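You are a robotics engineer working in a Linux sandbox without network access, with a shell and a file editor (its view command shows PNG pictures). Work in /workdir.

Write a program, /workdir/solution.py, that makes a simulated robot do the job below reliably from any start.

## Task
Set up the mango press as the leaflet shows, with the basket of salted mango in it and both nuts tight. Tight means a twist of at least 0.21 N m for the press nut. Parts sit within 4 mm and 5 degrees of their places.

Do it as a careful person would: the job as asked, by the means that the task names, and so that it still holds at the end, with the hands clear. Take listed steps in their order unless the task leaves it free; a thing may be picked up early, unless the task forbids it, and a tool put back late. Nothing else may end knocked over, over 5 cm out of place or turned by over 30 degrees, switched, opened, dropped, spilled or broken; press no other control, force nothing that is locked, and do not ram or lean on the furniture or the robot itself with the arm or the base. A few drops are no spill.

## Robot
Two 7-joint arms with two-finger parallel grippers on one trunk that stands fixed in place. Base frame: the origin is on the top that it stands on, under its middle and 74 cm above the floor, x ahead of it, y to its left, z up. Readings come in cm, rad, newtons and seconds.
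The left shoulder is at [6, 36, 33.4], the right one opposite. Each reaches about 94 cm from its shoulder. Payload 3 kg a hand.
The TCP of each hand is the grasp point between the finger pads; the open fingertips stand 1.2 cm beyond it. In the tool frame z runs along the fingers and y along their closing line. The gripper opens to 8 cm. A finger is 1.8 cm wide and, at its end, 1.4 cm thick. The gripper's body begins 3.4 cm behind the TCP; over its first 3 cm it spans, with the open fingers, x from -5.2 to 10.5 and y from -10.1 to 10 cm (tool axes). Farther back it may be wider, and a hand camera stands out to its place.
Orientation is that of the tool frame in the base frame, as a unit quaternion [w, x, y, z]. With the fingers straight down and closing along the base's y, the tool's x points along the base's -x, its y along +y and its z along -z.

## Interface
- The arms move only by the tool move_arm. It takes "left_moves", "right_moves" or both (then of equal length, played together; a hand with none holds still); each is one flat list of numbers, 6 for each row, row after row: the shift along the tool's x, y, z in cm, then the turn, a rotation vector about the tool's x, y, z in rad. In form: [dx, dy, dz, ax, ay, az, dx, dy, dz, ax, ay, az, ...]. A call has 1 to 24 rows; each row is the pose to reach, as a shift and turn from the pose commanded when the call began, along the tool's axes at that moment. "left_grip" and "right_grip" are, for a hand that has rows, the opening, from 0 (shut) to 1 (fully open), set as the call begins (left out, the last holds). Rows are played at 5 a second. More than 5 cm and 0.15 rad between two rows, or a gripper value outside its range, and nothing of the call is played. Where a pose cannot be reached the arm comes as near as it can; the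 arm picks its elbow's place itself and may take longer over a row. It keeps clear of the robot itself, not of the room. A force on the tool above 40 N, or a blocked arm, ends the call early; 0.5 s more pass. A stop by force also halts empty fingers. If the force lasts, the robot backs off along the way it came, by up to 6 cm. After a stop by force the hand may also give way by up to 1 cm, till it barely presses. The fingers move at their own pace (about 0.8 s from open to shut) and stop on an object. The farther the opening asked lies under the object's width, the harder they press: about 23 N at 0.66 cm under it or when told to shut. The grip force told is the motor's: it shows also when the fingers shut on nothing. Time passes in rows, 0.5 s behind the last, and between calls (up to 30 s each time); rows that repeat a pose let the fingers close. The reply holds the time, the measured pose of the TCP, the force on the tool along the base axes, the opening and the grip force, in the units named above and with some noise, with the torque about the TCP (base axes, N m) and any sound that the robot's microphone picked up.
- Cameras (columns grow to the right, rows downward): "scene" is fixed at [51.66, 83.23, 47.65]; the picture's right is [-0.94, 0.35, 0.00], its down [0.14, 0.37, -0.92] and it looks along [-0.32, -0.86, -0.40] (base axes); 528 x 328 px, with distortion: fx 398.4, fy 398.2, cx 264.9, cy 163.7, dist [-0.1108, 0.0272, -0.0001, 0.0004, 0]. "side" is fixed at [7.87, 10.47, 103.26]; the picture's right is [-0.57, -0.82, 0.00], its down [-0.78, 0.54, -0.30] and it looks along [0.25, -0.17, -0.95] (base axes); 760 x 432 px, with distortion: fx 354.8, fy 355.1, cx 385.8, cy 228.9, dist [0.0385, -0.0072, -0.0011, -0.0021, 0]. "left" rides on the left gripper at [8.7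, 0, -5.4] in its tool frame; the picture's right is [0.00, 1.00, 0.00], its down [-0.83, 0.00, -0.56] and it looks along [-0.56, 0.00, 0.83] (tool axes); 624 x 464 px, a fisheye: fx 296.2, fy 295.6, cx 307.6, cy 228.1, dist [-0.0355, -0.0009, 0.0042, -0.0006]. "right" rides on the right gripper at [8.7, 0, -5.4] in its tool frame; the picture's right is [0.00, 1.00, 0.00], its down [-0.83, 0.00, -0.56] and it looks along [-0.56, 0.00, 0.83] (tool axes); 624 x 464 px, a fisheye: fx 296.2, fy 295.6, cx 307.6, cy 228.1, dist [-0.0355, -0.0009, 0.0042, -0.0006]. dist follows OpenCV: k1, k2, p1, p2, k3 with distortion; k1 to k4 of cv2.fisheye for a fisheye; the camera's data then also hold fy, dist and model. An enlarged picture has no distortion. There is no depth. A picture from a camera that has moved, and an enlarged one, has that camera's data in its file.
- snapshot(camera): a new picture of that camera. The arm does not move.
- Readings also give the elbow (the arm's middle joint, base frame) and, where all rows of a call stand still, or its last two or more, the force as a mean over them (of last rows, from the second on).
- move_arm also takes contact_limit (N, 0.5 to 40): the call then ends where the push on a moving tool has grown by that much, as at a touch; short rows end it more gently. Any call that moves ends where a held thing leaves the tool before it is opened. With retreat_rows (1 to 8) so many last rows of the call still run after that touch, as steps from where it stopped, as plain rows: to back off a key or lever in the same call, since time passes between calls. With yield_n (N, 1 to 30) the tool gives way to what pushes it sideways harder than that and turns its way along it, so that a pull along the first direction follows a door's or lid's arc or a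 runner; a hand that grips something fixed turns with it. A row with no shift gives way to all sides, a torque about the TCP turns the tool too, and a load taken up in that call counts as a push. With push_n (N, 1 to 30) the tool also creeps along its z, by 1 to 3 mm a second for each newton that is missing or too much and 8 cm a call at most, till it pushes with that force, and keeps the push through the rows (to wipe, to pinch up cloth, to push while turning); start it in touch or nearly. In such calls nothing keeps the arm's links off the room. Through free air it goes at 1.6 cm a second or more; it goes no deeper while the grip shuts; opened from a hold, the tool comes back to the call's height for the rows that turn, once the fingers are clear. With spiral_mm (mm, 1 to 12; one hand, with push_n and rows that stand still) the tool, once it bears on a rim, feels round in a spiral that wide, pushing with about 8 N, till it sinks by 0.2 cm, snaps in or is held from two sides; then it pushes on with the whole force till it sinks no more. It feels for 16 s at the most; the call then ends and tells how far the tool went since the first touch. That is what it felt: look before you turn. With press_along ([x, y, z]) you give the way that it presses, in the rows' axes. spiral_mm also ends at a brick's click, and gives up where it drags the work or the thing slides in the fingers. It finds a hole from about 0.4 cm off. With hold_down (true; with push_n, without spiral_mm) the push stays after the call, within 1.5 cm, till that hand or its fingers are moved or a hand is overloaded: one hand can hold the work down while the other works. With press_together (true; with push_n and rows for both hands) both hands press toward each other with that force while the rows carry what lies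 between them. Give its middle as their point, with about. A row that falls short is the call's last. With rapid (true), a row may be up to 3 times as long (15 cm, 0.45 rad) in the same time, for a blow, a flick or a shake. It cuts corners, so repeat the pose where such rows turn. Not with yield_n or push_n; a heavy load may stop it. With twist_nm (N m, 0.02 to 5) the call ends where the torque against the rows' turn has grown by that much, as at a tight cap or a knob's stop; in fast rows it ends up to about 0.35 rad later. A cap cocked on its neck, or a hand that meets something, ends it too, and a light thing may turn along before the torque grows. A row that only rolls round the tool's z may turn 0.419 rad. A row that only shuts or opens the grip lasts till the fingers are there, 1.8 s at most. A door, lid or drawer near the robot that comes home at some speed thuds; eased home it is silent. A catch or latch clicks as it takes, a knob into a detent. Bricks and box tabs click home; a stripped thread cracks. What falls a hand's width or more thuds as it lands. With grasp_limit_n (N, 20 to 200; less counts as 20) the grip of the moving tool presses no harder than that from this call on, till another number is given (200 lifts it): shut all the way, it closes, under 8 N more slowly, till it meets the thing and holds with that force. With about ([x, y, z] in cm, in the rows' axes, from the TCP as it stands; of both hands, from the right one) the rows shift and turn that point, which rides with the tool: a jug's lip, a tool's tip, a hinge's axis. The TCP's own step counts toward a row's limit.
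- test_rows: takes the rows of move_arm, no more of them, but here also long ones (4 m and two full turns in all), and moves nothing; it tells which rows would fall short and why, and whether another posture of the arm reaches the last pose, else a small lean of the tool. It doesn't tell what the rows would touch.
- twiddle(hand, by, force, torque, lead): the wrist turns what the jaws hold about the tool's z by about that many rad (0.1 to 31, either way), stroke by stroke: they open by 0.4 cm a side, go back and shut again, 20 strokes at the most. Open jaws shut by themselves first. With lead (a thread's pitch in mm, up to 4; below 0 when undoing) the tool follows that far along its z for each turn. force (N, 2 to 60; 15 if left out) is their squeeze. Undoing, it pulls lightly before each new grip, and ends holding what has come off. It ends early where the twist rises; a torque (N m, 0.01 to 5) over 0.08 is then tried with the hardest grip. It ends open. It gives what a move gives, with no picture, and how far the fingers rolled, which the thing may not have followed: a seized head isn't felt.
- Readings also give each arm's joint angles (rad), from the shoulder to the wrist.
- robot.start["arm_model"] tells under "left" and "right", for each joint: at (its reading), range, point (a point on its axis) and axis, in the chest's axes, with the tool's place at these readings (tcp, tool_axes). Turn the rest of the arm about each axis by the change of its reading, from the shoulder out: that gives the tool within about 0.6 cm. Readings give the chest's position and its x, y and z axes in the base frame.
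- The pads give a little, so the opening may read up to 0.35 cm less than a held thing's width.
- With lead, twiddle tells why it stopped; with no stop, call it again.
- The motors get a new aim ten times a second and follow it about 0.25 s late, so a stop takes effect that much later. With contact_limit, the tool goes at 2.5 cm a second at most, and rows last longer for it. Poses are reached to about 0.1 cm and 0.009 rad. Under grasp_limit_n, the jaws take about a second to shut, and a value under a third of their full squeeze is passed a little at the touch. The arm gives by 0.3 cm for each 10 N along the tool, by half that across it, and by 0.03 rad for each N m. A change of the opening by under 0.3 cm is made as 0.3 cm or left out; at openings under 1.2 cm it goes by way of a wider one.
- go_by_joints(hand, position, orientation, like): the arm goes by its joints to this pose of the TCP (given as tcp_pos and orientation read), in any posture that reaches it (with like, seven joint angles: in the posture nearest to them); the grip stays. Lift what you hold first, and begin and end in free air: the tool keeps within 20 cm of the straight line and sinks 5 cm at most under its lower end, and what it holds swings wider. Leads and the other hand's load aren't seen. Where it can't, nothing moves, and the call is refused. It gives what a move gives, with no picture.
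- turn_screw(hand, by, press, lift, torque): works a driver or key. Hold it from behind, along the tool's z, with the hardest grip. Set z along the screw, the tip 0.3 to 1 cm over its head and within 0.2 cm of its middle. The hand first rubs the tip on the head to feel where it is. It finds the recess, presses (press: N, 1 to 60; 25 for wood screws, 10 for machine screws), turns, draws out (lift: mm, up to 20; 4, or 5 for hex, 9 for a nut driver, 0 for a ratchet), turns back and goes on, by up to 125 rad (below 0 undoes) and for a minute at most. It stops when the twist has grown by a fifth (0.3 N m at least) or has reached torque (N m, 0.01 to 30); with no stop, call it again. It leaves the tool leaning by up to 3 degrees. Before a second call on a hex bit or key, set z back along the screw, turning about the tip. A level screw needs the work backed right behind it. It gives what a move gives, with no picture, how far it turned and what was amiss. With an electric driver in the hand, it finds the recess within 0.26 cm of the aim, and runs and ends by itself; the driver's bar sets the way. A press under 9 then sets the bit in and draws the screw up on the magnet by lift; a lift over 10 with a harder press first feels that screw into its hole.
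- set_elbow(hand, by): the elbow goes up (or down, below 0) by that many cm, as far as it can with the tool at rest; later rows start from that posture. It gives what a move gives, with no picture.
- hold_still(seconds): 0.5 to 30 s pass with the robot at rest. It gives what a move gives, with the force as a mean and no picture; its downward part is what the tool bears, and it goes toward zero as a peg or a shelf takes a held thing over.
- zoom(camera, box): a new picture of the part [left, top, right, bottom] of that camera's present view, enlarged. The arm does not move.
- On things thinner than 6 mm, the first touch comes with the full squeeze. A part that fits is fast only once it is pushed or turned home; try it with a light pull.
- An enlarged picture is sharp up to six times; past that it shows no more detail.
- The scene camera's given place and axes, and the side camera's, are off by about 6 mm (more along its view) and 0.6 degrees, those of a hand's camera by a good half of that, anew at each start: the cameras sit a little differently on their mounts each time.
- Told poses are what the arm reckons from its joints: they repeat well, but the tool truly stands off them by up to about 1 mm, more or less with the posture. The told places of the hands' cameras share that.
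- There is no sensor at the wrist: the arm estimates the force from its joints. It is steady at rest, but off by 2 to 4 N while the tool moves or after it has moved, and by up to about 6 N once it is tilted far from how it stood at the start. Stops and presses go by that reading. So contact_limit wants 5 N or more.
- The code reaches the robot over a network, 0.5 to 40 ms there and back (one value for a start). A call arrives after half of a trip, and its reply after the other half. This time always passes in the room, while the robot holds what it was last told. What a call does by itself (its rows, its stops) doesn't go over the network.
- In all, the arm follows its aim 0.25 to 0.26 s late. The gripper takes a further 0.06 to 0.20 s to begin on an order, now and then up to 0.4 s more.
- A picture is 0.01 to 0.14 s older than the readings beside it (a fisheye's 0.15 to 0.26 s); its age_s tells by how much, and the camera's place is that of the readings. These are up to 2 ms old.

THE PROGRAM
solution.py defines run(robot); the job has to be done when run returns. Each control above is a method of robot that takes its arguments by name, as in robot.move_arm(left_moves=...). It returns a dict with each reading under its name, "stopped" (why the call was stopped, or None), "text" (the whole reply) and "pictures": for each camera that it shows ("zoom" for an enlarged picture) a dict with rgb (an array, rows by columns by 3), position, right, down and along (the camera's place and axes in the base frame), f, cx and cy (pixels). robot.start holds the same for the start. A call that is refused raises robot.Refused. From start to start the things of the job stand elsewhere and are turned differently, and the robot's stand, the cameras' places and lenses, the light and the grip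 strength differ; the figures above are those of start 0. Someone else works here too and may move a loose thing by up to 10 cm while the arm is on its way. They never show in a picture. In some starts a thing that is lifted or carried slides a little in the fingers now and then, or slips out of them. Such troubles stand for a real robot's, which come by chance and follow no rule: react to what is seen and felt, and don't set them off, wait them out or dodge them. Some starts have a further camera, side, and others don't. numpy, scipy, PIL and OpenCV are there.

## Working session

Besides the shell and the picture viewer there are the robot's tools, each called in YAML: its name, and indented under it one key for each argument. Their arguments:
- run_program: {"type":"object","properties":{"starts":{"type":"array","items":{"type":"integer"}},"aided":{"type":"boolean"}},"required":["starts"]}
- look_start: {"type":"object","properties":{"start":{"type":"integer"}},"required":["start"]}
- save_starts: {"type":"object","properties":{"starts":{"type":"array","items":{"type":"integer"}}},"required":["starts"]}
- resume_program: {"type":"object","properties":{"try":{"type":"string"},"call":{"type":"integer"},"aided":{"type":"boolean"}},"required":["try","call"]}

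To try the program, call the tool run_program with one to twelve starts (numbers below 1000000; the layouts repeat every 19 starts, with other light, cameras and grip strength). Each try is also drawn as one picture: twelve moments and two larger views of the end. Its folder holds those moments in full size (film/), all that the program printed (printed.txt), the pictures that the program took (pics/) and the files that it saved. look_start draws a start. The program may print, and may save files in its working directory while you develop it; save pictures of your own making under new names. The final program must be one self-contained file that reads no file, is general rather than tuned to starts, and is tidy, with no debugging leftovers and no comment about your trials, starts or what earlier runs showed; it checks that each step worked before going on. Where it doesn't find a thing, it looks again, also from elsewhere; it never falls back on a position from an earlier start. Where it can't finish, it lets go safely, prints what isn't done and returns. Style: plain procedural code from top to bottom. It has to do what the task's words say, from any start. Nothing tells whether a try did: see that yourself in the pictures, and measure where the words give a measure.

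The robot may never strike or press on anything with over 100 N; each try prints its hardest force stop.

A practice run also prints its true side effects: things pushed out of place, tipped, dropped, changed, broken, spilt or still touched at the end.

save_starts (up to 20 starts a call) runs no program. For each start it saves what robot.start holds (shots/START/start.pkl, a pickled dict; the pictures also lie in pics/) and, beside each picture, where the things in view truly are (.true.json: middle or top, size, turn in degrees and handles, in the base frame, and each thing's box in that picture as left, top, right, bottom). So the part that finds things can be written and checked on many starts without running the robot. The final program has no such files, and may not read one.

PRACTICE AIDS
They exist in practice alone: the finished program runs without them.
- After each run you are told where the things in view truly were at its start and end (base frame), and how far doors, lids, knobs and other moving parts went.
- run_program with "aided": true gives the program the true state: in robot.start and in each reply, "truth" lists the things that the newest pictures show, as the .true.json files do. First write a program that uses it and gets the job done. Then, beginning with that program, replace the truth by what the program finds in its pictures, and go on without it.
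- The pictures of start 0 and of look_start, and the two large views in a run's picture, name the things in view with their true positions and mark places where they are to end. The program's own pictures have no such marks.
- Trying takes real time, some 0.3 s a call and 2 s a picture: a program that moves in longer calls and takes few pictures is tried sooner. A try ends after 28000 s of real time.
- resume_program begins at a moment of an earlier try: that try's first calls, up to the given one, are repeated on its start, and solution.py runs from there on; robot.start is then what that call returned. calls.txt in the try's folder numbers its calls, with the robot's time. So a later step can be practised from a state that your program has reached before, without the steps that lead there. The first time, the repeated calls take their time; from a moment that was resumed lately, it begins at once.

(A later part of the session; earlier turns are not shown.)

```bash
cd /workdir && sed -n 720,1090p solution.py
```

```text
    for reach, blurs in ((reach, np.geomspace(2.5 if search else reach / 2, 1, 8)), (4, (1.0, 0.8, 0.7, 0.7))):
        marks = [edge_marks(view, name, pose_at, guess, screens, reach) for view, name, pose_at, screens in sights]
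        places, strengths, slopes = (np.concatenate(column) for column in zip(*marks))
        if len(places) < 12:
            return guess, 0.0, len(places)
        steps = np.zeros((1, len(spread)))
        if search:
            steps = np.random.default_rng(0).normal(size=(600, len(spread))) * spread
            steps[0] = 0
            merit = agreement(places, strengths, steps @ slopes.T, 1.5).max(-1).mean(-1)
            steps, search = steps[np.argsort(-merit)[:12]], False
        for blur in blurs:
            weights = agreement(places, strengths, steps @ slopes.T, blur) ** 2
            normal = np.einsum("sn,ni,nj->sij", weights.max(-1), slopes, slopes) + np.diag(spread ** -2)
            targets = (weights * places).sum(-1) / (weights.sum(-1) + 1e-12)
            pull = (weights.max(-1) * targets) @ slopes - guess / spread ** 2
            steps = np.linalg.solve(normal, pull[..., None])[..., 0]
        support = agreement(places, strengths, steps @ slopes.T, 0.8).max(-1).mean(-1)
        best = np.argmax(support - 0.002 * (((guess + steps) / spread) ** 2).sum(-1))
        guess = guess + steps[best]
    return guess, support[best], len(places)


def refine(view, name, pose, screens, spread, reach=8):
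    """The part's pose, free by that spread along and about level axes, and the fit's support."""
    def moved(change):
        return level @ nudge(change) @ inverse(level) @ pose

    level = frame(*pose[:3, 3], yaw_of(pose))
    change, support, _ = fit([(view, name, moved, screens)], np.maximum(spread, 1e-5), reach)
    return moved(change), support


def weakest_support(view, name, pose, screens):
    """The share of the edges found in the direction where it is least. Wood grain runs one way only."""
    places, strengths, slopes = edge_marks(view, name, lambda t: frame(*t) @ pose, np.zeros(2), screens, 4)
    found = agreement(places, strengths, np.zeros(len(places)), 0.8).max(-1)
    across = (slopes @ outline(1, 0.3)[1][:, :2].T) ** 2
    return (found @ across / (across.sum(0) + 1e-9)).min()


def tinted(view, pixels, name):
    """Which of the pixels have the look of this thing's top face. The bed's granite is speckled."""
    red, green, blue = np.moveaxis(np.log((sample(view.image, pixels) + 8) / view.white), -1, 0)
    hue, saturation = np.arctan2(green - blue, red - green) / DEG, np.hypot(green - blue, red - green)
    (h0, h1), (s0, s1) = TINTS[name]
    fits = (h0 <= hue) & (hue <= h1) & (s0 <= saturation) & (saturation <= s1)
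    if name == "bed":
        fits &= sample(cv2.medianBlur(view.busy, 5), pixels) > 0.02
    return fits


def top_face(name):
    """Points spread over the top of the thing's widest tier."""
    _, _, size, _, top = SHAPES[name][0]
    return np.vstack([outline(share * np.asarray(size)[()], 0.2)[0] for share in (0.55, 0.85)]) + [0, 0, top]


def board_colour(view, board):
    """How the board's white comes out in this camera, with green as 1."""
    face = apply(board, top_face("board"))
    colours = sample(view.image, project(view, face)[None])[0][in_sight(view, face, [])] + 8
    return np.median(colours / colours[:, 1:2], 0)


def slants(image, faint):
    """Two maps of the edges that are more than faint: the cosine and the sine of twice their angle."""
    dx, dy = (cv2.Sobel(image, -1, *axis) / 8 for axis in ((0, 1), (1, 0)))
    power = (dx ** 2 + dy ** 2).mean(-1) + (faint * (image.mean(-1) + 25)) ** 2
    return (dx ** 2 - dy ** 2).mean(-1) / power, (2 * dx * dy).mean(-1) / power


def scan(view, name, foot, yaws, area, screens, count):
    """The likeliest poses of a thing that stands at this height, by its top face seen from above.

    The area is (x from, x to, y from, y to).
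    """
    _, _, size, _, top = SHAPES[name][0]
    cell = 0.2 if np.min(size) < 6 else 0.5
    xs, ys = np.arange(*area[:2], cell), np.arange(*area[2:], cell)
    grid = np.stack(np.broadcast_arrays(xs[:, None], ys, foot + top), -1)
    shown = in_sight(view, grid, screens).astype(np.float32)
    pixels = project(view, grid)
    image = sample(cv2.GaussianBlur(view.image, (0, 0), 4 * cell), pixels)
    layers = [*slants(image, 0.025), 1, tinted(view, pixels, name)]
    layers = [(layer * shown).astype(np.float32) for layer in layers]
    rings = [(0, 0, size)] + [mark[:3] for mark in MARKS.get(name, []) if abs(mark[3] - top) < 0.1]
    half = int(np.linalg.norm(size) / cell) + 2
    best, best_yaw = np.zeros(shown.shape), np.zeros(shown.shape)
    for yaw in yaws:
        kernels = np.zeros((5, 2 * half + 1, 2 * half + 1), np.float32)
        for x, y, ring in rings:
            points, normals = outline(ring, cell / 2)
            nx, ny, _ = apply(frame(yaw=yaw), normals).T
            cells = tuple(np.rint(apply(frame(yaw=yaw), points + [x, y, 0])[:, :2].T / cell + half).astype(int))
            for kernel, weight in zip(kernels, (nx ** 2 - ny ** 2, 2 * nx * ny, 1)):
                np.add.at(kernel, cells, weight / np.sqrt(len(points)))
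        face = apply(frame(yaw=yaw), top_face(name))
        np.add.at(kernels[3], tuple(np.rint(face[:, :2].T / cell + half).astype(int)), 1 / len(face))
        kernels[:3] /= kernels[2].sum()
        a, b, seen, tint = (cv2.filter2D(layer, -1, kernel, borderType=cv2.BORDER_CONSTANT)
                            for layer, kernel in zip(layers, kernels))
        score = (a + b) / np.maximum(seen, 0.7) * (0.3 + 0.7 * np.minimum(1, tint / np.maximum(seen, 0.5)))
        best, best_yaw = np.maximum(best, score), np.where(score > best, yaw, best_yaw)
    peaks = np.argwhere((best == cv2.dilate(best, np.ones((9, 9)))) & (best > 0.1))
    peaks = sorted(map(tuple, peaks), key=lambda peak: -best[peak])[:count]
    return [(frame(xs[i], ys[j], foot, best_yaw[i, j]), best[i, j]) for i, j in peaks]


def ground_under(job, pose):
    x, y, _ = np.abs(apply(inverse(job.board), pose[:3, 3]))
    return BOARD_TOP if x < 12.5 and y < 33.5 else 0


def scan_fallen(job, view, name, area, screens, count):
    """The likeliest poses of a fallen part. Its edges are slid over the picture, tile by tile and for each lie."""
    pixels = np.stack(np.indices(view.busy.shape)[::-1], -1)
    layers = np.stack([*slants(view.image, 0.015), tinted(view, pixels, name)], -1)
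    layers = cv2.GaussianBlur(layers.astype(np.float32), (0, 0), 1.0)
    lies = [frame(yaw=heading * DEG) @ pitch(tilt * DEG) @ frame(z=-SHAPES[name][0][4] / 2)
            for tilt in FALLEN[name] for heading in range(0, 360, 20 if tilt < 180 else 360)]
    lies = [frame(z=-lowest(name, lie)) @ lie for lie in lies]
    steps = np.array([(x, y, 0) for x, y in product(np.arange(-3, 3, 0.2), repeat=2)])
    hits = []
    for x, y in product(np.arange(*area[:2], 6), np.arange(*area[2:], 6)):
        tile = frame(x, y, ground_under(job, frame(x, y)))
        shown = in_sight(view, tile[:3, 3] + steps + [0, 0, 2], screens)
        if not shown.any() or apart(tile, view.eye) > view.eye[2, 3]:
            continue
        offsets = project(view, tile[:3, 3] + steps[shown] + [0, 0, 2]) - project(view, tile[:3, 3] + [0, 0, 2])
        for pose in tile @ np.array(lies):
            points, directions = edges(view, name, pose)
            pixels = project(view, apply(pose, points))
            angles = np.arctan2(*(project(view, apply(pose, points + 0.01 * directions)) - pixels).T)
            kernel = -np.stack([np.cos(2 * angles), np.sin(2 * angles), 0 * angles], -1)
            match = (sample(layers, pixels + offsets[:, None]) * (kernel - kernel.mean(0))).sum(-1).mean(-1)
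            tint = sample(layers, project(view, apply(pose, top_face(name)[::8])) + offsets[:, None])[..., 2]
            score = match * (0.2 + tint.mean(-1))
            hits.append((frame(*steps[shown][score.argmax()]) @ pose, score.max()))
    return sorted(hits, key=lambda hit: -hit[1])[:count]


def tint_share(view, name, pose, screens):
    """How much of the thing's top face shows, and in its own colour."""
    face = apply(pose, top_face(name))
    shown = in_sight(view, face, screens)
    return (tinted(view, project(view, face)[None], name)[0] & shown).sum() / max(shown.sum(), 0.5 * len(face))


def merit(view, name, pose, screens, support):
    """How sure it is that the thing stands there: by its edges, its colour and its dark holes."""
    sure = support * min(1, 0.2 + tint_share(view, name, pose, screens) * (2 if name == "basket" else 1))
    if name in ("bar", "nut", "upturned nut") and not has_fallen(pose):
        spots, red = np.vstack([outline(0.2, 1)[0], np.zeros(3)]), view.image[..., 0]
        holes = apply(pose, np.array([spots + [x, y, z] for x, y, _, z in MARKS[name] if z > 1]))
        face = np.median(sample(red, project(view, apply(pose, top_face(name)))[None]))
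        sure *= 0.3 + 0.7 * np.mean(sample(red, project(view, holes)).min(-1) < 0.8 * face)
    return sure


def standing(job):
    """The press and all that is on it."""
    return [("bed", job.bed)] + [(name, job.bed @ pose) for name, pose in job.built]


def tipped(view, name, pose, way, tilt):
    """A level part tipped that way by that angle, and still where this view shows it."""
    _, _, size, bottom, top = SHAPES[name][0]
    guess = pose @ frame(yaw=way) @ pitch(tilt) @ frame(yaw=0 if np.isscalar(size) else -way)
    guess[2, 3] += pose[2, 3] - lowest(name, guess)
    old = apply(pose, np.array([0, 0, top])) - view.eye[:3, 3]
    new = apply(guess, np.array([0, 0, top - (top - bottom) * (1 - np.cos(tilt)) / 2])) - view.eye[:3, 3]
    return frame(*(old * new[2] / old[2] - new)) @ guess


def locate(job, view, name, guess, screens, spread):
    """Lays the model of a loose part on the picture, near the guess. Gives its pose and merit.

    A part that has fallen may be upside down, lie on its side or lean on its neighbour.
    """
    size, ground = SHAPES[name][0][2], ground_under(job, guess)
    turn = 0 if np.isscalar(size) else spread / 12
    reach = round(np.clip(2.5 * spread * view.lens["f"] / np.linalg.norm(view.eye[:3, 3] - guess[:3, 3]), 5, 18))
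    if guess[2, 2] > np.cos(2 * DEG):
        level = frame(*guess[:2, 3], ground, yaw_of(guess))
        hits = []
        for shape in (name, "upturned nut") if name == job.upset == "nut" else (name,):
            pose, support = refine(view, shape, level, screens, [spread, spread, 0.03, 0, 0, turn], reach)
            hits.append((pose, merit(view, shape, pose, screens, support)))
        return max(hits, key=lambda hit: hit[1])
    if has_fallen(guess):
        pose, spreads = frame(z=ground - lowest(name, guess)) @ guess, np.array([spread, spread, 0.05, 0.01, 0.01, 0.1])
    else:
        pose, spreads = guess, np.array([spread, spread, 0.2, 0.07, 0.07, turn])
    for scale in (1, 0.4):
        pose, support = refine(view, name, pose, screens, scale * spreads, reach)
    rests = abs(lowest(name, pose) - ground) < 0.6
    if has_fallen(pose):
        return pose, rests * merit(view, name, pose, screens, weakest_support(view, name, pose, screens))
    return pose, rests * (merit(view, name, pose, screens, support) - 0.08)


def find(job, view, name, screens):
    """Searches the work area for a part. Gives poses and merits, the best first."""
    def judged(guess):
        pose, sure = locate(job, view, name, guess, screens, 0.35)
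        ray = view.eye[:3, 3] - pose[:3, 3]
        return pose, sure * min(1, ray[2] / np.linalg.norm(ray) / (0.87 if has_fallen(pose) else 0.7)) ** 2

    x, y = job.board[:2, 3]
    yaws = np.arange(0, 180, 4) * DEG if name == "bar" else [0]
    area = x - 25, x + 19, y - 46, y + 46
    guesses = scan(view, name, BOARD_TOP, yaws, area, screens, 6)
    found = sorted((judged(guess) for guess, _ in guesses), key=lambda hit: -hit[1])
    if found and found[0][1] < 0.5:
        found += [judged(tipped(view, name, pose, way * DEG, 13 * DEG))
                  for pose, sure in found[:2] for way in range(0, 360, 45) if sure > 0.12 and name != "nut"]
    if name == job.upset and name in FALLEN and all(sure < 0.6 for _, sure in found):
        found += [judged(guess) for guess, _ in scan_fallen(job, view, name, area, screens, 20)]
    return sorted(found, key=lambda hit: -hit[1])


def calibrate(views, bed, board):
    """Finds how the camera sits on the hand from its views of the bed and the board.

    The numbers are six for the camera, three each for the bed and the board, and three
    for the arm's own error in each view.
    """
    def pose_at(index, base, first):
        def pose(t):
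            eye, (x, y, yaw) = views[index].eye, t[first:first + 3]
            arm = frame(*t[12 + 3 * index:15 + 3 * index])
            return eye @ inverse(eye @ nudge(t[:6])) @ arm @ base @ frame(x, y, 0, yaw)
        return pose

    sights = [(view, "bed", pose_at(i, bed, 6), []) for i, view in enumerate(views)]
    sights += [(view, "board", pose_at(i, board, 9), [("bed", bed)]) for i, view in enumerate(views)]
    spread = [0.25, 0.25, 0.6] + [0.006] * 3 + [0.5, 0.5, 0.02] * 2 + [0.02] * 3 * len(views)
    t, support, _ = fit(sights, spread, 18, search=False)
    return nudge(t[:6]), bed @ frame(t[6], t[7], 0, t[8]), board @ frame(t[9], t[10], 0, t[11]), support


def find_base(views, name):
    """Finds the board or the bare bed in these views, or gives None."""
    foot, step = (0, 2) if name == "board" else (BOARD_TOP, 5)
    best, most = None, SURE
    for view in views:
        for guess, _ in scan(view, name, foot, np.arange(-20, 21, step) * DEG, (0, 65, -60, 60), [], 3):
            fits = [refine(each, name, guess, [], [0.7, 0.7, 0.03, 0, 0, 0.03], 14) for each in views]
            sure = np.mean([merit(each, name, pose, [], support) for each, (pose, support) in zip(views, fits)])
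            if sure > most:
                best, most = at_height(fits[0][0], foot), sure
    return best


def fit_press(job, view, guess, screens, spread):
    """Lays the model of the press as built so far on the picture. Gives the bed's pose and the support."""
    base = at_height(guess, BOARD_TOP)
    pieces = [("bed", np.eye(4))] + job.built
    sights = [(view, name, lambda t, piece=piece: base @ frame(*t) @ piece,
               screens + [(kind, base @ pose) for kind, pose in pieces if pose is not piece])
              for name, piece in pieces]
    t, support, _ = fit(sights, [spread, spread, 0.06, spread / 20], 8 if spread < 0.3 else 18)
    return base @ frame(*t), support


def track_press(job, view, screens):
    """Notes where the press stands now. Tells whether it could be made out."""
    bed, support = fit_press(job, view, job.bed, screens, 0.15)
    if support < 0.45:
        x, y = job.bed[:2, 3]
        yaws = yaw_of(job.bed) + np.arange(-30, 31, 5) * DEG
        for guess, _ in scan(view, "bed", BOARD_TOP, yaws, (x - 15, x + 15, y - 20, y + 20), screens, 3):
            rough, _ = fit_press(job, view, guess, screens, 0.7)
            elsewhere, better = fit_press(job, view, rough, screens, 0.15)
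            if better > max(support + 0.03, 0.42):
                bed, support = elsewhere, better
    if support > SURE:
        job.bed = bed
    return support > SURE


def see_held(view, name, hold):
    """How the part lies in the fingers, and the fit's support. The long bar may have swivelled far."""
    def fitted(guess):
        t, support, _ = fit([(view, name, lambda t: view.tool @ nudge(t) @ guess, [])], spread, 18)
        return nudge(t) @ guess, support

    spread = [0.15, 0.08, 0.3, 0.004] + ([0.02, 0.03] if name == "bar" else [0.008, 1e-5])
    fits = [fitted(hold)]
    if name == "bar" and fits[0][1] < 0.6:
        fits += [fitted(pitch(angle) @ hold) for angle in np.arange(-28, 29, 4) * DEG]
    return max(fits, key=lambda each: each[1])


def is_upturned(view, hold):
    """Whether the held nut shows the boss on its underside."""
    return see_held(view, "upturned nut", hold)[1] > see_held(view, "nut", hold)[1] - 0.03


def shows_seated(job, view, name, seat):
    """Whether the picture shows the part on its seat on the press."""
    if not track_press(job, view, [(name, job.bed @ seat)]):
        return False
    pose, support = refine(view, name, job.bed @ seat, standing(job), [0.1, 0.1, 0.3, 0.02, 0.02, 0.01], 14)
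    error = inverse(job.bed @ seat) @ pose
    return (support > 0.42 and tint_share(view, name, pose, []) > 0.2
            and apart(error, np.eye(4)) < 0.4 and error[2, 3] < 0.45 and tilt_of(error) < 5 * DEG)
# ---------------------------------------------------------------- finding the way about

def survey(job, inward=0):
    """Both hands look along the board, each from its own end. Going by the joints keeps the elbows upright."""
    for hand in (job.hand, other(job.hand)):
        vantage = pointing_down(44, (27 - inward) * SIDE[hand], 34, -90 * DEG * SIDE[hand])
        if rise(job, hand, TRAVEL + 6) or swing_to(job, hand, vantage, upright_joints(hand, vantage)):
            must(travel(job, hand, vantage), "going to look at the board")
    return [look(job, hand) for hand in HANDS]


def tune_camera(job, hand, first_view):
    """Looks at the bed from three more sides and learns how this hand's camera sits."""
    views = [first_view]
    for yaw, z, ahead in ((30, 22, 1), (-60, 30, -2), (-150, 22, 1)):
        vantage = job.bed @ pointing_down(0, 0, z - BOARD_TOP, yaw * DEG * SIDE[hand]) @ frame(ahead)
        if go_to(job, [(hand, [vantage])]):
            views.append(look(job, hand))
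    mount, bed, board, support = calibrate(views, job.bed, job.board)
    if len(views) < 3 or support < 0.55:
        return False
    job.mount[hand], job.bed, job.board = job.mount[hand] @ mount, bed, board
    first_view.eye = first_view.eye @ mount
    return True


def get_bearings(job):
    """Finds the board and the bed and tunes both cameras. Gives two views of the board."""
    for hand in HANDS:
        must(rise(job, hand, 34, 3.0), "raising the hands")
    for inward in (0, 7, -5):
        views = survey(job, inward)
        job.board = find_base(views, "board")
        if job.board is None:
            continue
        for hand, view in zip(HANDS, views):
            job.white[hand] = view.white = board_colour(view, job.board)
        job.bed = find_base(views, "bed")
        if job.bed is not None and tune_camera(job, "right", views[1]) and tune_camera(job, "left", views[0]):
            return views
    raise Trouble("the press bed was not found")


def overlaps(name, pose, things):
    """Whether a part at this pose would take up room that one of those things has."""
    feet, sky = apply(pose, top_face(name)) * [1, 1, 0], frame(*pose[:2, 3], 1000)
    return any(behind(feet, sky, SHAPES[kind], there, 0).mean() > (0.05 if kind == name else 0.25)
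               for kind, there in things)


def take_stock(job, views):
    """Lists the loose parts that these views show. Tells whether all of them showed well."""
    job.loose, complete = [], True
    for name in ("basket", "plate", "bar", "dish", "block", "nut"):
        wanted = (2 if name == "nut" else 1) - sum(name == built for built, _ in job.built)
        if not wanted:
            continue
        for view in views:
            if name not in view.finds:
                view.finds[name] = find(job, view, name, standing(job) + job.loose)
        for pose, sure in sorted((hit for view in views for hit in view.finds[name]), key=lambda hit: -hit[1]):
            if wanted and sure > SURE and not overlaps(name, pose, job.loose):
                job.loose.append((name, pose))
```

```bash
cd /workdir && sed -n 1090,1467p solution.py
```

```text
                job.loose.append((name, pose))
                wanted -= 1
                complete &= sure > SURE + 0.08
        complete &= not wanted
    return complete


def search(job, views):
    """Takes stock, and looks from further places as long as a part is missing. No two searches look alike."""
    swing = 35 * np.sin(2 * job.searches)
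    job.searches += 1
    for (x, y, yaw), side in product(((2, 17, 0), (-3, 22, 180), (0, 8, 90), (-4, 7, 200), (6, 28, 40)), (-1, 1)):
        if take_stock(job, views):
            return
        vantage = job.board @ pointing_down(x, side * y, 27, side * (yaw + swing) * DEG)
        hands = sorted(HANDS, key=lambda hand: awkwardness(hand, vantage, 8, obstacles(job)))
        hand = go_to(job, [(hand, [vantage]) for hand in hands])
        if hand:
            views = views + [look(job, hand)]
    take_stock(job, views)


def place_of(job, name):
    """Where a loose part of this kind was last seen; if nowhere, the hands look for it anew."""
    if all(name != loose for loose, _ in job.loose):
        search(job, survey(job))
    for loose, pose in job.loose:
        if name == loose:
            return pose
    raise Trouble(f"the {name} was not found")


# ---------------------------------------------------------------- picking up

def aim_grasp(job, plan):
    """Looks at the part from where the hand is and lays the grasp on it."""
    name, place = plan.name, place_of(job, plan.name)
    view = look(job, plan.hand)
    job.loose = [thing for thing in job.loose if thing[1] is not place]
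    screens = standing(job) + job.loose
    pose, sure = locate(job, view, name, place, screens, 0.25)
    for elsewhere, surer in find(job, view, name, screens):
        if surer > sure + 0.1 and not overlaps(name, elsewhere, job.loose):
            pose, sure = elsewhere, surer
    if sure < SURE:
        raise Trouble(f"the {name} is no longer where it was")
    if np.dot(pose[:, 0], place[:, 0]) < 0:
        pose = pose @ frame(yaw=np.pi)
    job.loose.insert(0, (name, pose))
    if apart(pose, place) > 0.7 or np.linalg.norm(turn_of(pose @ inverse(place))) > 5 * DEG:
        raise Trouble(f"the {name} has been moved")
    plan.grasp = pose @ inverse(place) @ plan.grasp


def go_down(job, plan, goal):
    stopped = move(job, plan.hand, goal, 0.5, contact_limit=9) or settle(job, plan.hand, goal)
    if stopped:
        job.loose = []
    must(stopped, f"reaching for the {plan.name}")


def grips(job, hand, part):
    return max(0.04, part.width - 0.5) < opening(job, hand) < part.width + 0.4


def pick_up(job, name, seat):
    """Takes the part up, right way round, and gives the plan for carrying it to its seat."""
    part, plan = PARTS[name], make_plan(job, name, place_of(job, name), seat)
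    hand = plan.hand
    job.tried.append(plan)
    must(travel(job, hand, drawn_back(plan.grasp, carry_height(name))), f"going to the {name}")
    set_jaws(job, hand, free_width(plan))
    aim_grasp(job, plan)
    go_down(job, plan, plan.grasp @ frame(z=part.grip - part.height - 2.5))
    aim_grasp(job, plan)
    go_down(job, plan, plan.grasp)
    job.carried, plan.place = plan, job.loose.pop(0)[1]
    set_jaws(job, hand, 0)
    if not grips(job, hand, plan):
        raise Trouble(f"the fingers did not close on the {name}")
    job.tried.clear()
    if plan.seat is None:
        shift(job, plan)
        raise Trouble(f"the {name} had to be put in the open first")
    must(rise(job, hand, carry_height(name), 1.5), f"lifting the {name}")
    if name == "nut" and is_upturned(look(job, hand), plan.hold):
        turn_over(job, plan)
        raise Trouble("the nut lay upside down")
    return plan


def shift(job, plan):
    """Takes the held part to its clear spot, low over the table if nothing stands in the way."""
    hand, points, height = plan.hand, obstacles(job), max(plan.grasp[2, 3], plan.rest[2, 3]) + 2
    extent = np.linalg.norm(apply(plan.place, top_face(plan.name))[:, :2] - plan.grasp[:2, 3], axis=1).max()
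    ends = at_height(plan.grasp, height), at_height(plan.rest, height)
    low_way = between(hand, *ends, 2.0, 0.3)
    if not in_reach(job, hand, low_way[::3]) or any(
            clearance(hand, pose, plan.width, points) < 0.5
            or np.linalg.norm(points[:, :2] - pose[:2, 3], axis=1).min() < extent + 2 for pose in low_way):
        ends = drawn_back(plan.grasp, carry_height(plan.name)), at_height(plan.rest, TRAVEL + 2)
    for pose in ends:
        must(move(job, hand, pose, 1.0), f"taking the {plan.name} into the open")
    move(job, hand, frame(z=-0.2) @ plan.rest, 0.5, contact_limit=8)
    job.dead_ends.append(plan.place)
    plan.grasp, plan.place = tool(job, hand), plan.spot


def free_spot(job, hand, hold):
    """A plan to stand the held nut on a clear part of the board, near at hand."""
    def cost(spot):
        return awkwardness(hand, spot @ inverse(hold), free_width(NUT), points) + apart(spot, aside(hand)) / 10

    points = obstacles(job)
    place = min(clear_spots(job, points), key=cost)
    return Record(name="nut", hand=hand, width=NUT.width, hold=hold, place=place, grasp=place @ inverse(hold))


def turn_over(job, plan):
    """Passes an upturned nut to the other hand, which takes it from the far side.

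    The hands meet level and face to face over the press, with their fingers crosswise.
    """
    giver, taker, width = plan.hand, other(plan.hand), free_width(NUT)
    spin, last_joint = {"left": 135 * DEG, "right": -45 * DEG}, {"left": 1.43, "right": -0.14}
    holds = {giver: plan.hold, taker: frame(z=0.3) @ FLIP}
    meets = {hand: nudge([40, 0, 34, -SIDE[hand] * 90 * DEG, 0, 0]) @ frame(yaw=spin[hand]) @ inverse(holds[hand])
             for hand in HANDS}
    waits = {hand: pointing_down(44, 20 * SIDE[hand], 34, 0) for hand in HANDS}
    set_jaws(job, taker, width)
    stopped = rise(job, giver, 30)
    for hand in (giver, taker):
        level = [0.3, -0.3, 0.0, 2.77, 1.7, 1.45, last_joint[hand]]
        stopped = stopped or travel(job, hand, waits[hand]) or swing_to(job, hand, meets[hand] @ frame(z=-9), level)
    for hand in (giver, taker):
        stopped = stopped or move(job, hand, meets[hand], 0.5, contact_limit=9) or settle(job, hand, meets[hand])
    if not stopped:
        set_jaws(job, taker, 0)
        if grips(job, taker, NUT):
            job.hand, job.carried = taker, free_spot(job, taker, frame(z=NUT.height) @ holds[taker])
        set_jaws(job, other(job.hand), width)
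    for hand in (other(job.hand), job.hand):
        if tilt_of(tool(job, hand)) > 45 * DEG:
            move(job, hand, meets[hand] @ frame(z=-9), 1.0)
            swing_to(job, hand, waits[hand], upright_joints(hand, waits[hand]))
    take_turn(job, job.hand)


def put_back(job, plan):
    """Takes the held part back to where it stood, or else straight down till it rests."""
    hand, here, stopped = plan.hand, tool(job, plan.hand), None
    if apart(here, drawn_back(plan.grasp, here[2, 3])) > 1:
        height = max(carry_height(plan.name) + 3, here[2, 3])
        stopped = move(job, hand, at_height(here, height), 1.0) or move(job, hand, drawn_back(plan.grasp, height), 2.0)
    if not stopped:
        move(job, hand, frame(z=-0.1) @ plan.grasp, 0.5, contact_limit=8)
    elif "left the tool" not in stopped:
        move(job, hand, at_height(tool(job, hand), plan.grasp[2, 3]), 0.5, contact_limit=8)


def let_go(job):
    """Puts back what the working hand still holds, and takes the hand up."""
    plan, hand = job.carried, job.hand
    if plan:
        call(job, "hold_still", seconds=1.5)
        if opening(job, hand) > 0.04 and np.linalg.norm((tool(job, hand) - plan.grasp)[:3, 3]) > 0.5:
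            put_back(job, plan)
        set_jaws(job, hand, free_width(plan))
        job.carried = None
        job.loose.insert(0, (plan.name, plan.place))
    rise(job, hand, TRAVEL)


# ---------------------------------------------------------------- building

def tool_for(job, plan, foot):
    """Where the tool has to be for the held part to stand over its seat with its foot at this height."""
    return frame(z=foot - PARTS[plan.name].seat) @ job.bed @ plan.seat @ inverse(plan.hold)


def measure_hold(plan, view, least):
    """Notes how the part lies in the fingers, if the fit has that support. Tells whether it has."""
    hold, support = see_held(view, plan.name, plan.hold)
    if support > least:
        plan.grasp, plan.hold = plan.grasp @ plan.hold @ inverse(hold), hold
    return support > least


def check_hold(job, plan):
    """Makes sure that the part is in the fingers and fit to be set down. Gives the picture."""
    view = look(job, plan.hand)
    held = opening(job, plan.hand) > 0.04 and measure_hold(plan, view, SURE)
    if not held or tilt_of(inverse(plan.first_hold) @ plan.hold) > 12 * DEG:
        raise Trouble(f"the {plan.name} does not lie in the fingers as it should")
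    return view


def lift_clear(job, plan, foot):
    """Lifts the held part to this height and levels it, till it shows level there."""
    for _ in range(3):
        part = tool(job, plan.hand) @ plan.hold
        level = frame(*part[:2, 3], foot, yaw_of(part))
        must(move(job, plan.hand, level @ inverse(plan.hold), 1.0), f"lifting the {plan.name}")
        if tilt_of(check_hold(job, plan).tool @ plan.hold) < 3 * DEG:
            return
    raise Trouble(f"the {plan.name} hangs crooked")


def line_up(job, plan):
    """Measures the held part and the press in one picture. Tells how far the press has moved."""
    view, before = check_hold(job, plan), job.bed
    if not track_press(job, view, [(plan.name, view.tool @ plan.hold)]):
        raise Trouble("the press cannot be made out")
    return apart(job.bed, before)


def is_home(job, plan):
    """Whether the held part has come down to its seat. The press may hide much of it by now."""
    measure_hold(plan, look(job, plan.hand), 0.45)
    return (tool(job, plan.hand) @ plan.hold)[2, 3] < PARTS[plan.name].seat + 0.3


def lower_home(job, plan):
    """Carries the part over its seat and lowers it till it rests there."""
    name, hand, part = plan.name, plan.hand, PARTS[plan.name]
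    doing, high, low = f"bringing the {name} to the press", carry_height(name) - part.grip, part.entry + 0.8
    # The bar would hide the press from the camera, so it halts beside it for the pictures.
    beside = frame(6.0 if name == "bar" else 0)
    for attempt in range(4):
        lift_clear(job, plan, high)
        must(move(job, hand, beside @ tool_for(job, plan, high), 2.5), doing)
        line_up(job, plan)
        must(move(job, hand, beside @ tool_for(job, plan, high), 1.0), doing)
        if (move(job, hand, beside @ tool_for(job, plan, low), 0.5, contact_limit=9) or line_up(job, plan) > 0.5
                or move(job, hand, tool_for(job, plan, low), 0.5, contact_limit=9)):
            continue
        must(settle(job, hand, tool_for(job, plan, part.entry + 0.4)), doing)
        move(job, hand, tool_for(job, plan, part.seat - 0.35), 0.2, contact_limit=8)
        if is_home(job, plan):
            return
        if attempt and tilt_of(tool(job, hand) @ plan.hold) < 3 * DEG:
            down = [float(value) for value in -tool(job, hand)[2, :3]]
            call(job, "move_arm", **{hand + "_moves": [0.0] * 12}, push_n=7, spiral_mm=3, press_along=down)
            if is_home(job, plan):
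                return
    raise Trouble(f"the {name} did not go into its place")


def set_down(job, plan):
    lower_home(job, plan)
    set_jaws(job, plan.hand, plan.width + 1.2)
    job.carried = None
    must(rise(job, plan.hand, max(TRAVEL, tool(job, plan.hand)[2, 3] + 5)), f"leaving the {plan.name}")


def sits_well(job, name, seat):
    """Whether the part shows on its seat, from where the hand is or else from two other sides."""
    if shows_seated(job, look(job, job.hand), name, seat):
        return True
    for yaw in (50, -50):
        vantage = pointing_down(*(job.bed @ seat)[:2, 3], TRAVEL + 3, yaw * DEG)
        hand = go_to(job, [(hand, [vantage]) for hand in (job.hand, other(job.hand))])
        if hand and shows_seated(job, look(job, hand), name, seat):
            return True
    return False


# ---------------------------------------------------------------- tightening

def nut_approach(job, hand, seat, yaw=0.0):
    """The tool's poses over the nut on its post and round it."""
    axis = job.bed @ seat
    yaw += azimuth(hand, axis) - SIDE[hand] * 60 * DEG
    return [pointing_down(*axis[:2, 3], z, yaw) for z in (TRAVEL, NUT_SEAT + 1.9)]


def reach_nut(job, hand, seat, yaw):
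    """Lowers the open hand round the nut. The press stands loose and may creep, so it is measured each time."""
    if not sits_well(job, "nut", seat):
        raise Trouble("the nut does not show on its post")
    above, grip = nut_approach(job, hand, seat, yaw)
    take_turn(job, hand)
    must(travel(job, hand, above) or move(job, hand, grip, 0.4, contact_limit=8) or settle(job, hand, grip),
         "reaching for the nut on its post")


def leave_nut(job, hand):
    set_jaws(job, hand, free_width(NUT))
    must(rise(job, hand, TRAVEL, 1.0) or unwind(job, hand), "leaving the nut")


def run_down(job, hand, seat, angle):
    """Turns the nut on by that angle. Tells whether the twist rose to that of a tight nut."""
    reach_nut(job, hand, seat, 0.0)
    stopped = call(job, "twiddle", hand=hand, by=angle, lead=PITCH_MM, torque=TIGHT_NM)["stopped"] or ""
    leave_nut(job, hand)
    return "twist" in stopped


def stroke(job, hand, seat, yaw, angle, step, **options):
    """Turns the nut with one grip, taken at that yaw; tells why the hand stopped early, or None."""
    reach_nut(job, hand, seat, yaw)
    set_jaws(job, hand, 0, force=30)
    stopped = roll(job, hand, angle, step, **options) if grips(job, hand, NUT) else "the fingers missed it"
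    leave_nut(job, hand)
    return stopped


def feels_tight(job, hand, seat, yaw):
    """Whether a slow stroke meets the twist of a tight nut."""
    return "torque" in (stroke(job, hand, seat, yaw, 0.8, 0.1, twist_nm=TIGHT_NM) or "")


def snug_up(job, hand, seat):
    """Adds a margin with quick strokes, which pass on more twist than slow ones before the pads slip."""
    for yaw in np.arange(6) * 0.17:
        must(stroke(job, hand, seat, yaw, 2.0, 0.41), "snugging the nut up")


def tighten(job, start):
    """Screws the nut down from the top of its post till it is felt tight. Gives its pose there."""
    seat = at_height(start, NUT_SEAT - BOARD_TOP)
    hand = go_to(job, [(hand, nut_approach(job, hand, seat)) for hand in (job.hand, other(job.hand))])
    if not hand:
        raise Trouble("neither hand can get at the nut on its post")
    set_jaws(job, hand, free_width(NUT))
    for pose in (start, (start + seat) / 2):
        run_down(job, hand, pose, 17.5)
    if not any(run_down(job, hand, seat, 7.0) or feels_tight(job, hand, seat, yaw) for yaw in np.arange(8) * 0.1):
        raise Trouble("the nut did not come down tight")
    snug_up(job, hand, seat)
    if not sits_well(job, "nut", seat):
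        raise Trouble("the nut does not show on its seat")
    return seat


# ---------------------------------------------------------------- the job

def build(job, name, y):
    """Puts one part on the press, with fresh tries where something goes wrong."""
    seat, brought = frame(0, y, PARTS[name].seat - BOARD_TOP, 90 * DEG), False
    for tries_left in range(24, -1, -1):
        try:
            if not (brought and sits_well(job, name, seat)):
                plan = pick_up(job, name, seat)
                brought = True
                set_down(job, plan)
                if not sits_well(job, name, seat):
                    raise Trouble(f"the {name} does not sit in its place")
            job.built.append((name, tighten(job, seat) if name == "nut" else seat))
            return
        except Trouble as trouble:
            if not tries_left:
                raise
            print(f"Trying the {name} again: {trouble}.")
            if brought or job.carried:
                job.upset = name
            let_go(job)


def run(robot):
    # loose and built list the parts on the table and on the press, tried the grasps that failed, and
    # dead_ends the places from which a part had to be moved. carried is the plan of the part in
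    # the hand, and upset names a part that may have fallen.
    job = Record(robot=robot, readings=robot.start, hand="left",
                 mount={hand: np.eye(4) for hand in HANDS}, white={hand: np.ones(3) for hand in HANDS},
                 board=None, bed=None, loose=[], built=[], tried=[], dead_ends=[],
                 carried=None, upset=None, searches=0)
    steps = [("dish", 0), ("basket", 0), ("plate", 0), ("block", 0), ("bar", 0), ("nut", POST), ("nut", -POST)]
    try:
        search(job, get_bearings(job))
        for name, y in steps:
            build(job, name, y)
        print("The mango press is set up, and both nuts are tight.")
    except Trouble as trouble:
        let_go(job)
        print(f"Stopped: {trouble}. Not done: {', '.join(name for name, _ in steps[len(job.built):])}.")
    travel(job, job.hand, aside(job.hand))
```

```bash
cd /workdir && tail -c 200 src/c_vision.py | cat -A | tail -4; printf '\n\n' >> src/c_vision.py; ./mk.sh final; grep -n -B3 -A2 'finding the way about' solution.py
python3 - <<'E'
import ast,re,collections
s=open('/workdir/solution.py').read(); t=ast.parse(s)
names=[n.name for n in t.body if isinstance(n,(ast.FunctionDef,ast.ClassDef))]
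for n in t.body:
    if isinstance(n,ast.Assign):
        names+=[x.id for tt in n.targets for x in ast.walk(tt) if isinstance(x,ast.Name)]
loads=collections.Counter(x.id for x in ast.walk(t) if isinstance(x,ast.Name) and isinstance(x.ctx,ast.Load))
print('unused top:',[n for n in names if not loads[n]])
for f in [n for n in t.body if isinstance(n,ast.FunctionDef)]:
    st={x.id for x in ast.walk(f) if isinstance(x,ast.Name) and isinstance(x.ctx,ast.Store)}|{a.arg for a in ast.walk(f) if isinstance(a,ast.arg)}
    ld={x.id for x in ast.walk(f) if isinstance(x,ast.Name) and isinstance(x.ctx,ast.Load)}
    if st-ld-{'_'}: print(f.name, st-ld-{'_'})
print('open(' in s, 'truth' in s, 'pickle' in s, max(map(len,s.splitlines())))
E
cp solution.py final_v5.py; rm -rf src_v5; cp -r src src_v5
```

```text
inverse(job.bed @ seat) @ pose$
    return (support > 0.42 and tint_share(view, name, pose, []) > 0.2$
            and apart(error, np.eye(4)) < 0.4 and error[2, 3] < 0.45 and tilt_of(error) < 5 * DEG)$
1469 solution.py
1027-            and apart(error, np.eye(4)) < 0.4 and error[2, 3] < 0.45 and tilt_of(error) < 5 * DEG)
1028-
1029-
1030:# ---------------------------------------------------------------- finding the way about
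1031-
1032-def survey(job, inward=0):
unused top: ['run']
False False False 120
```

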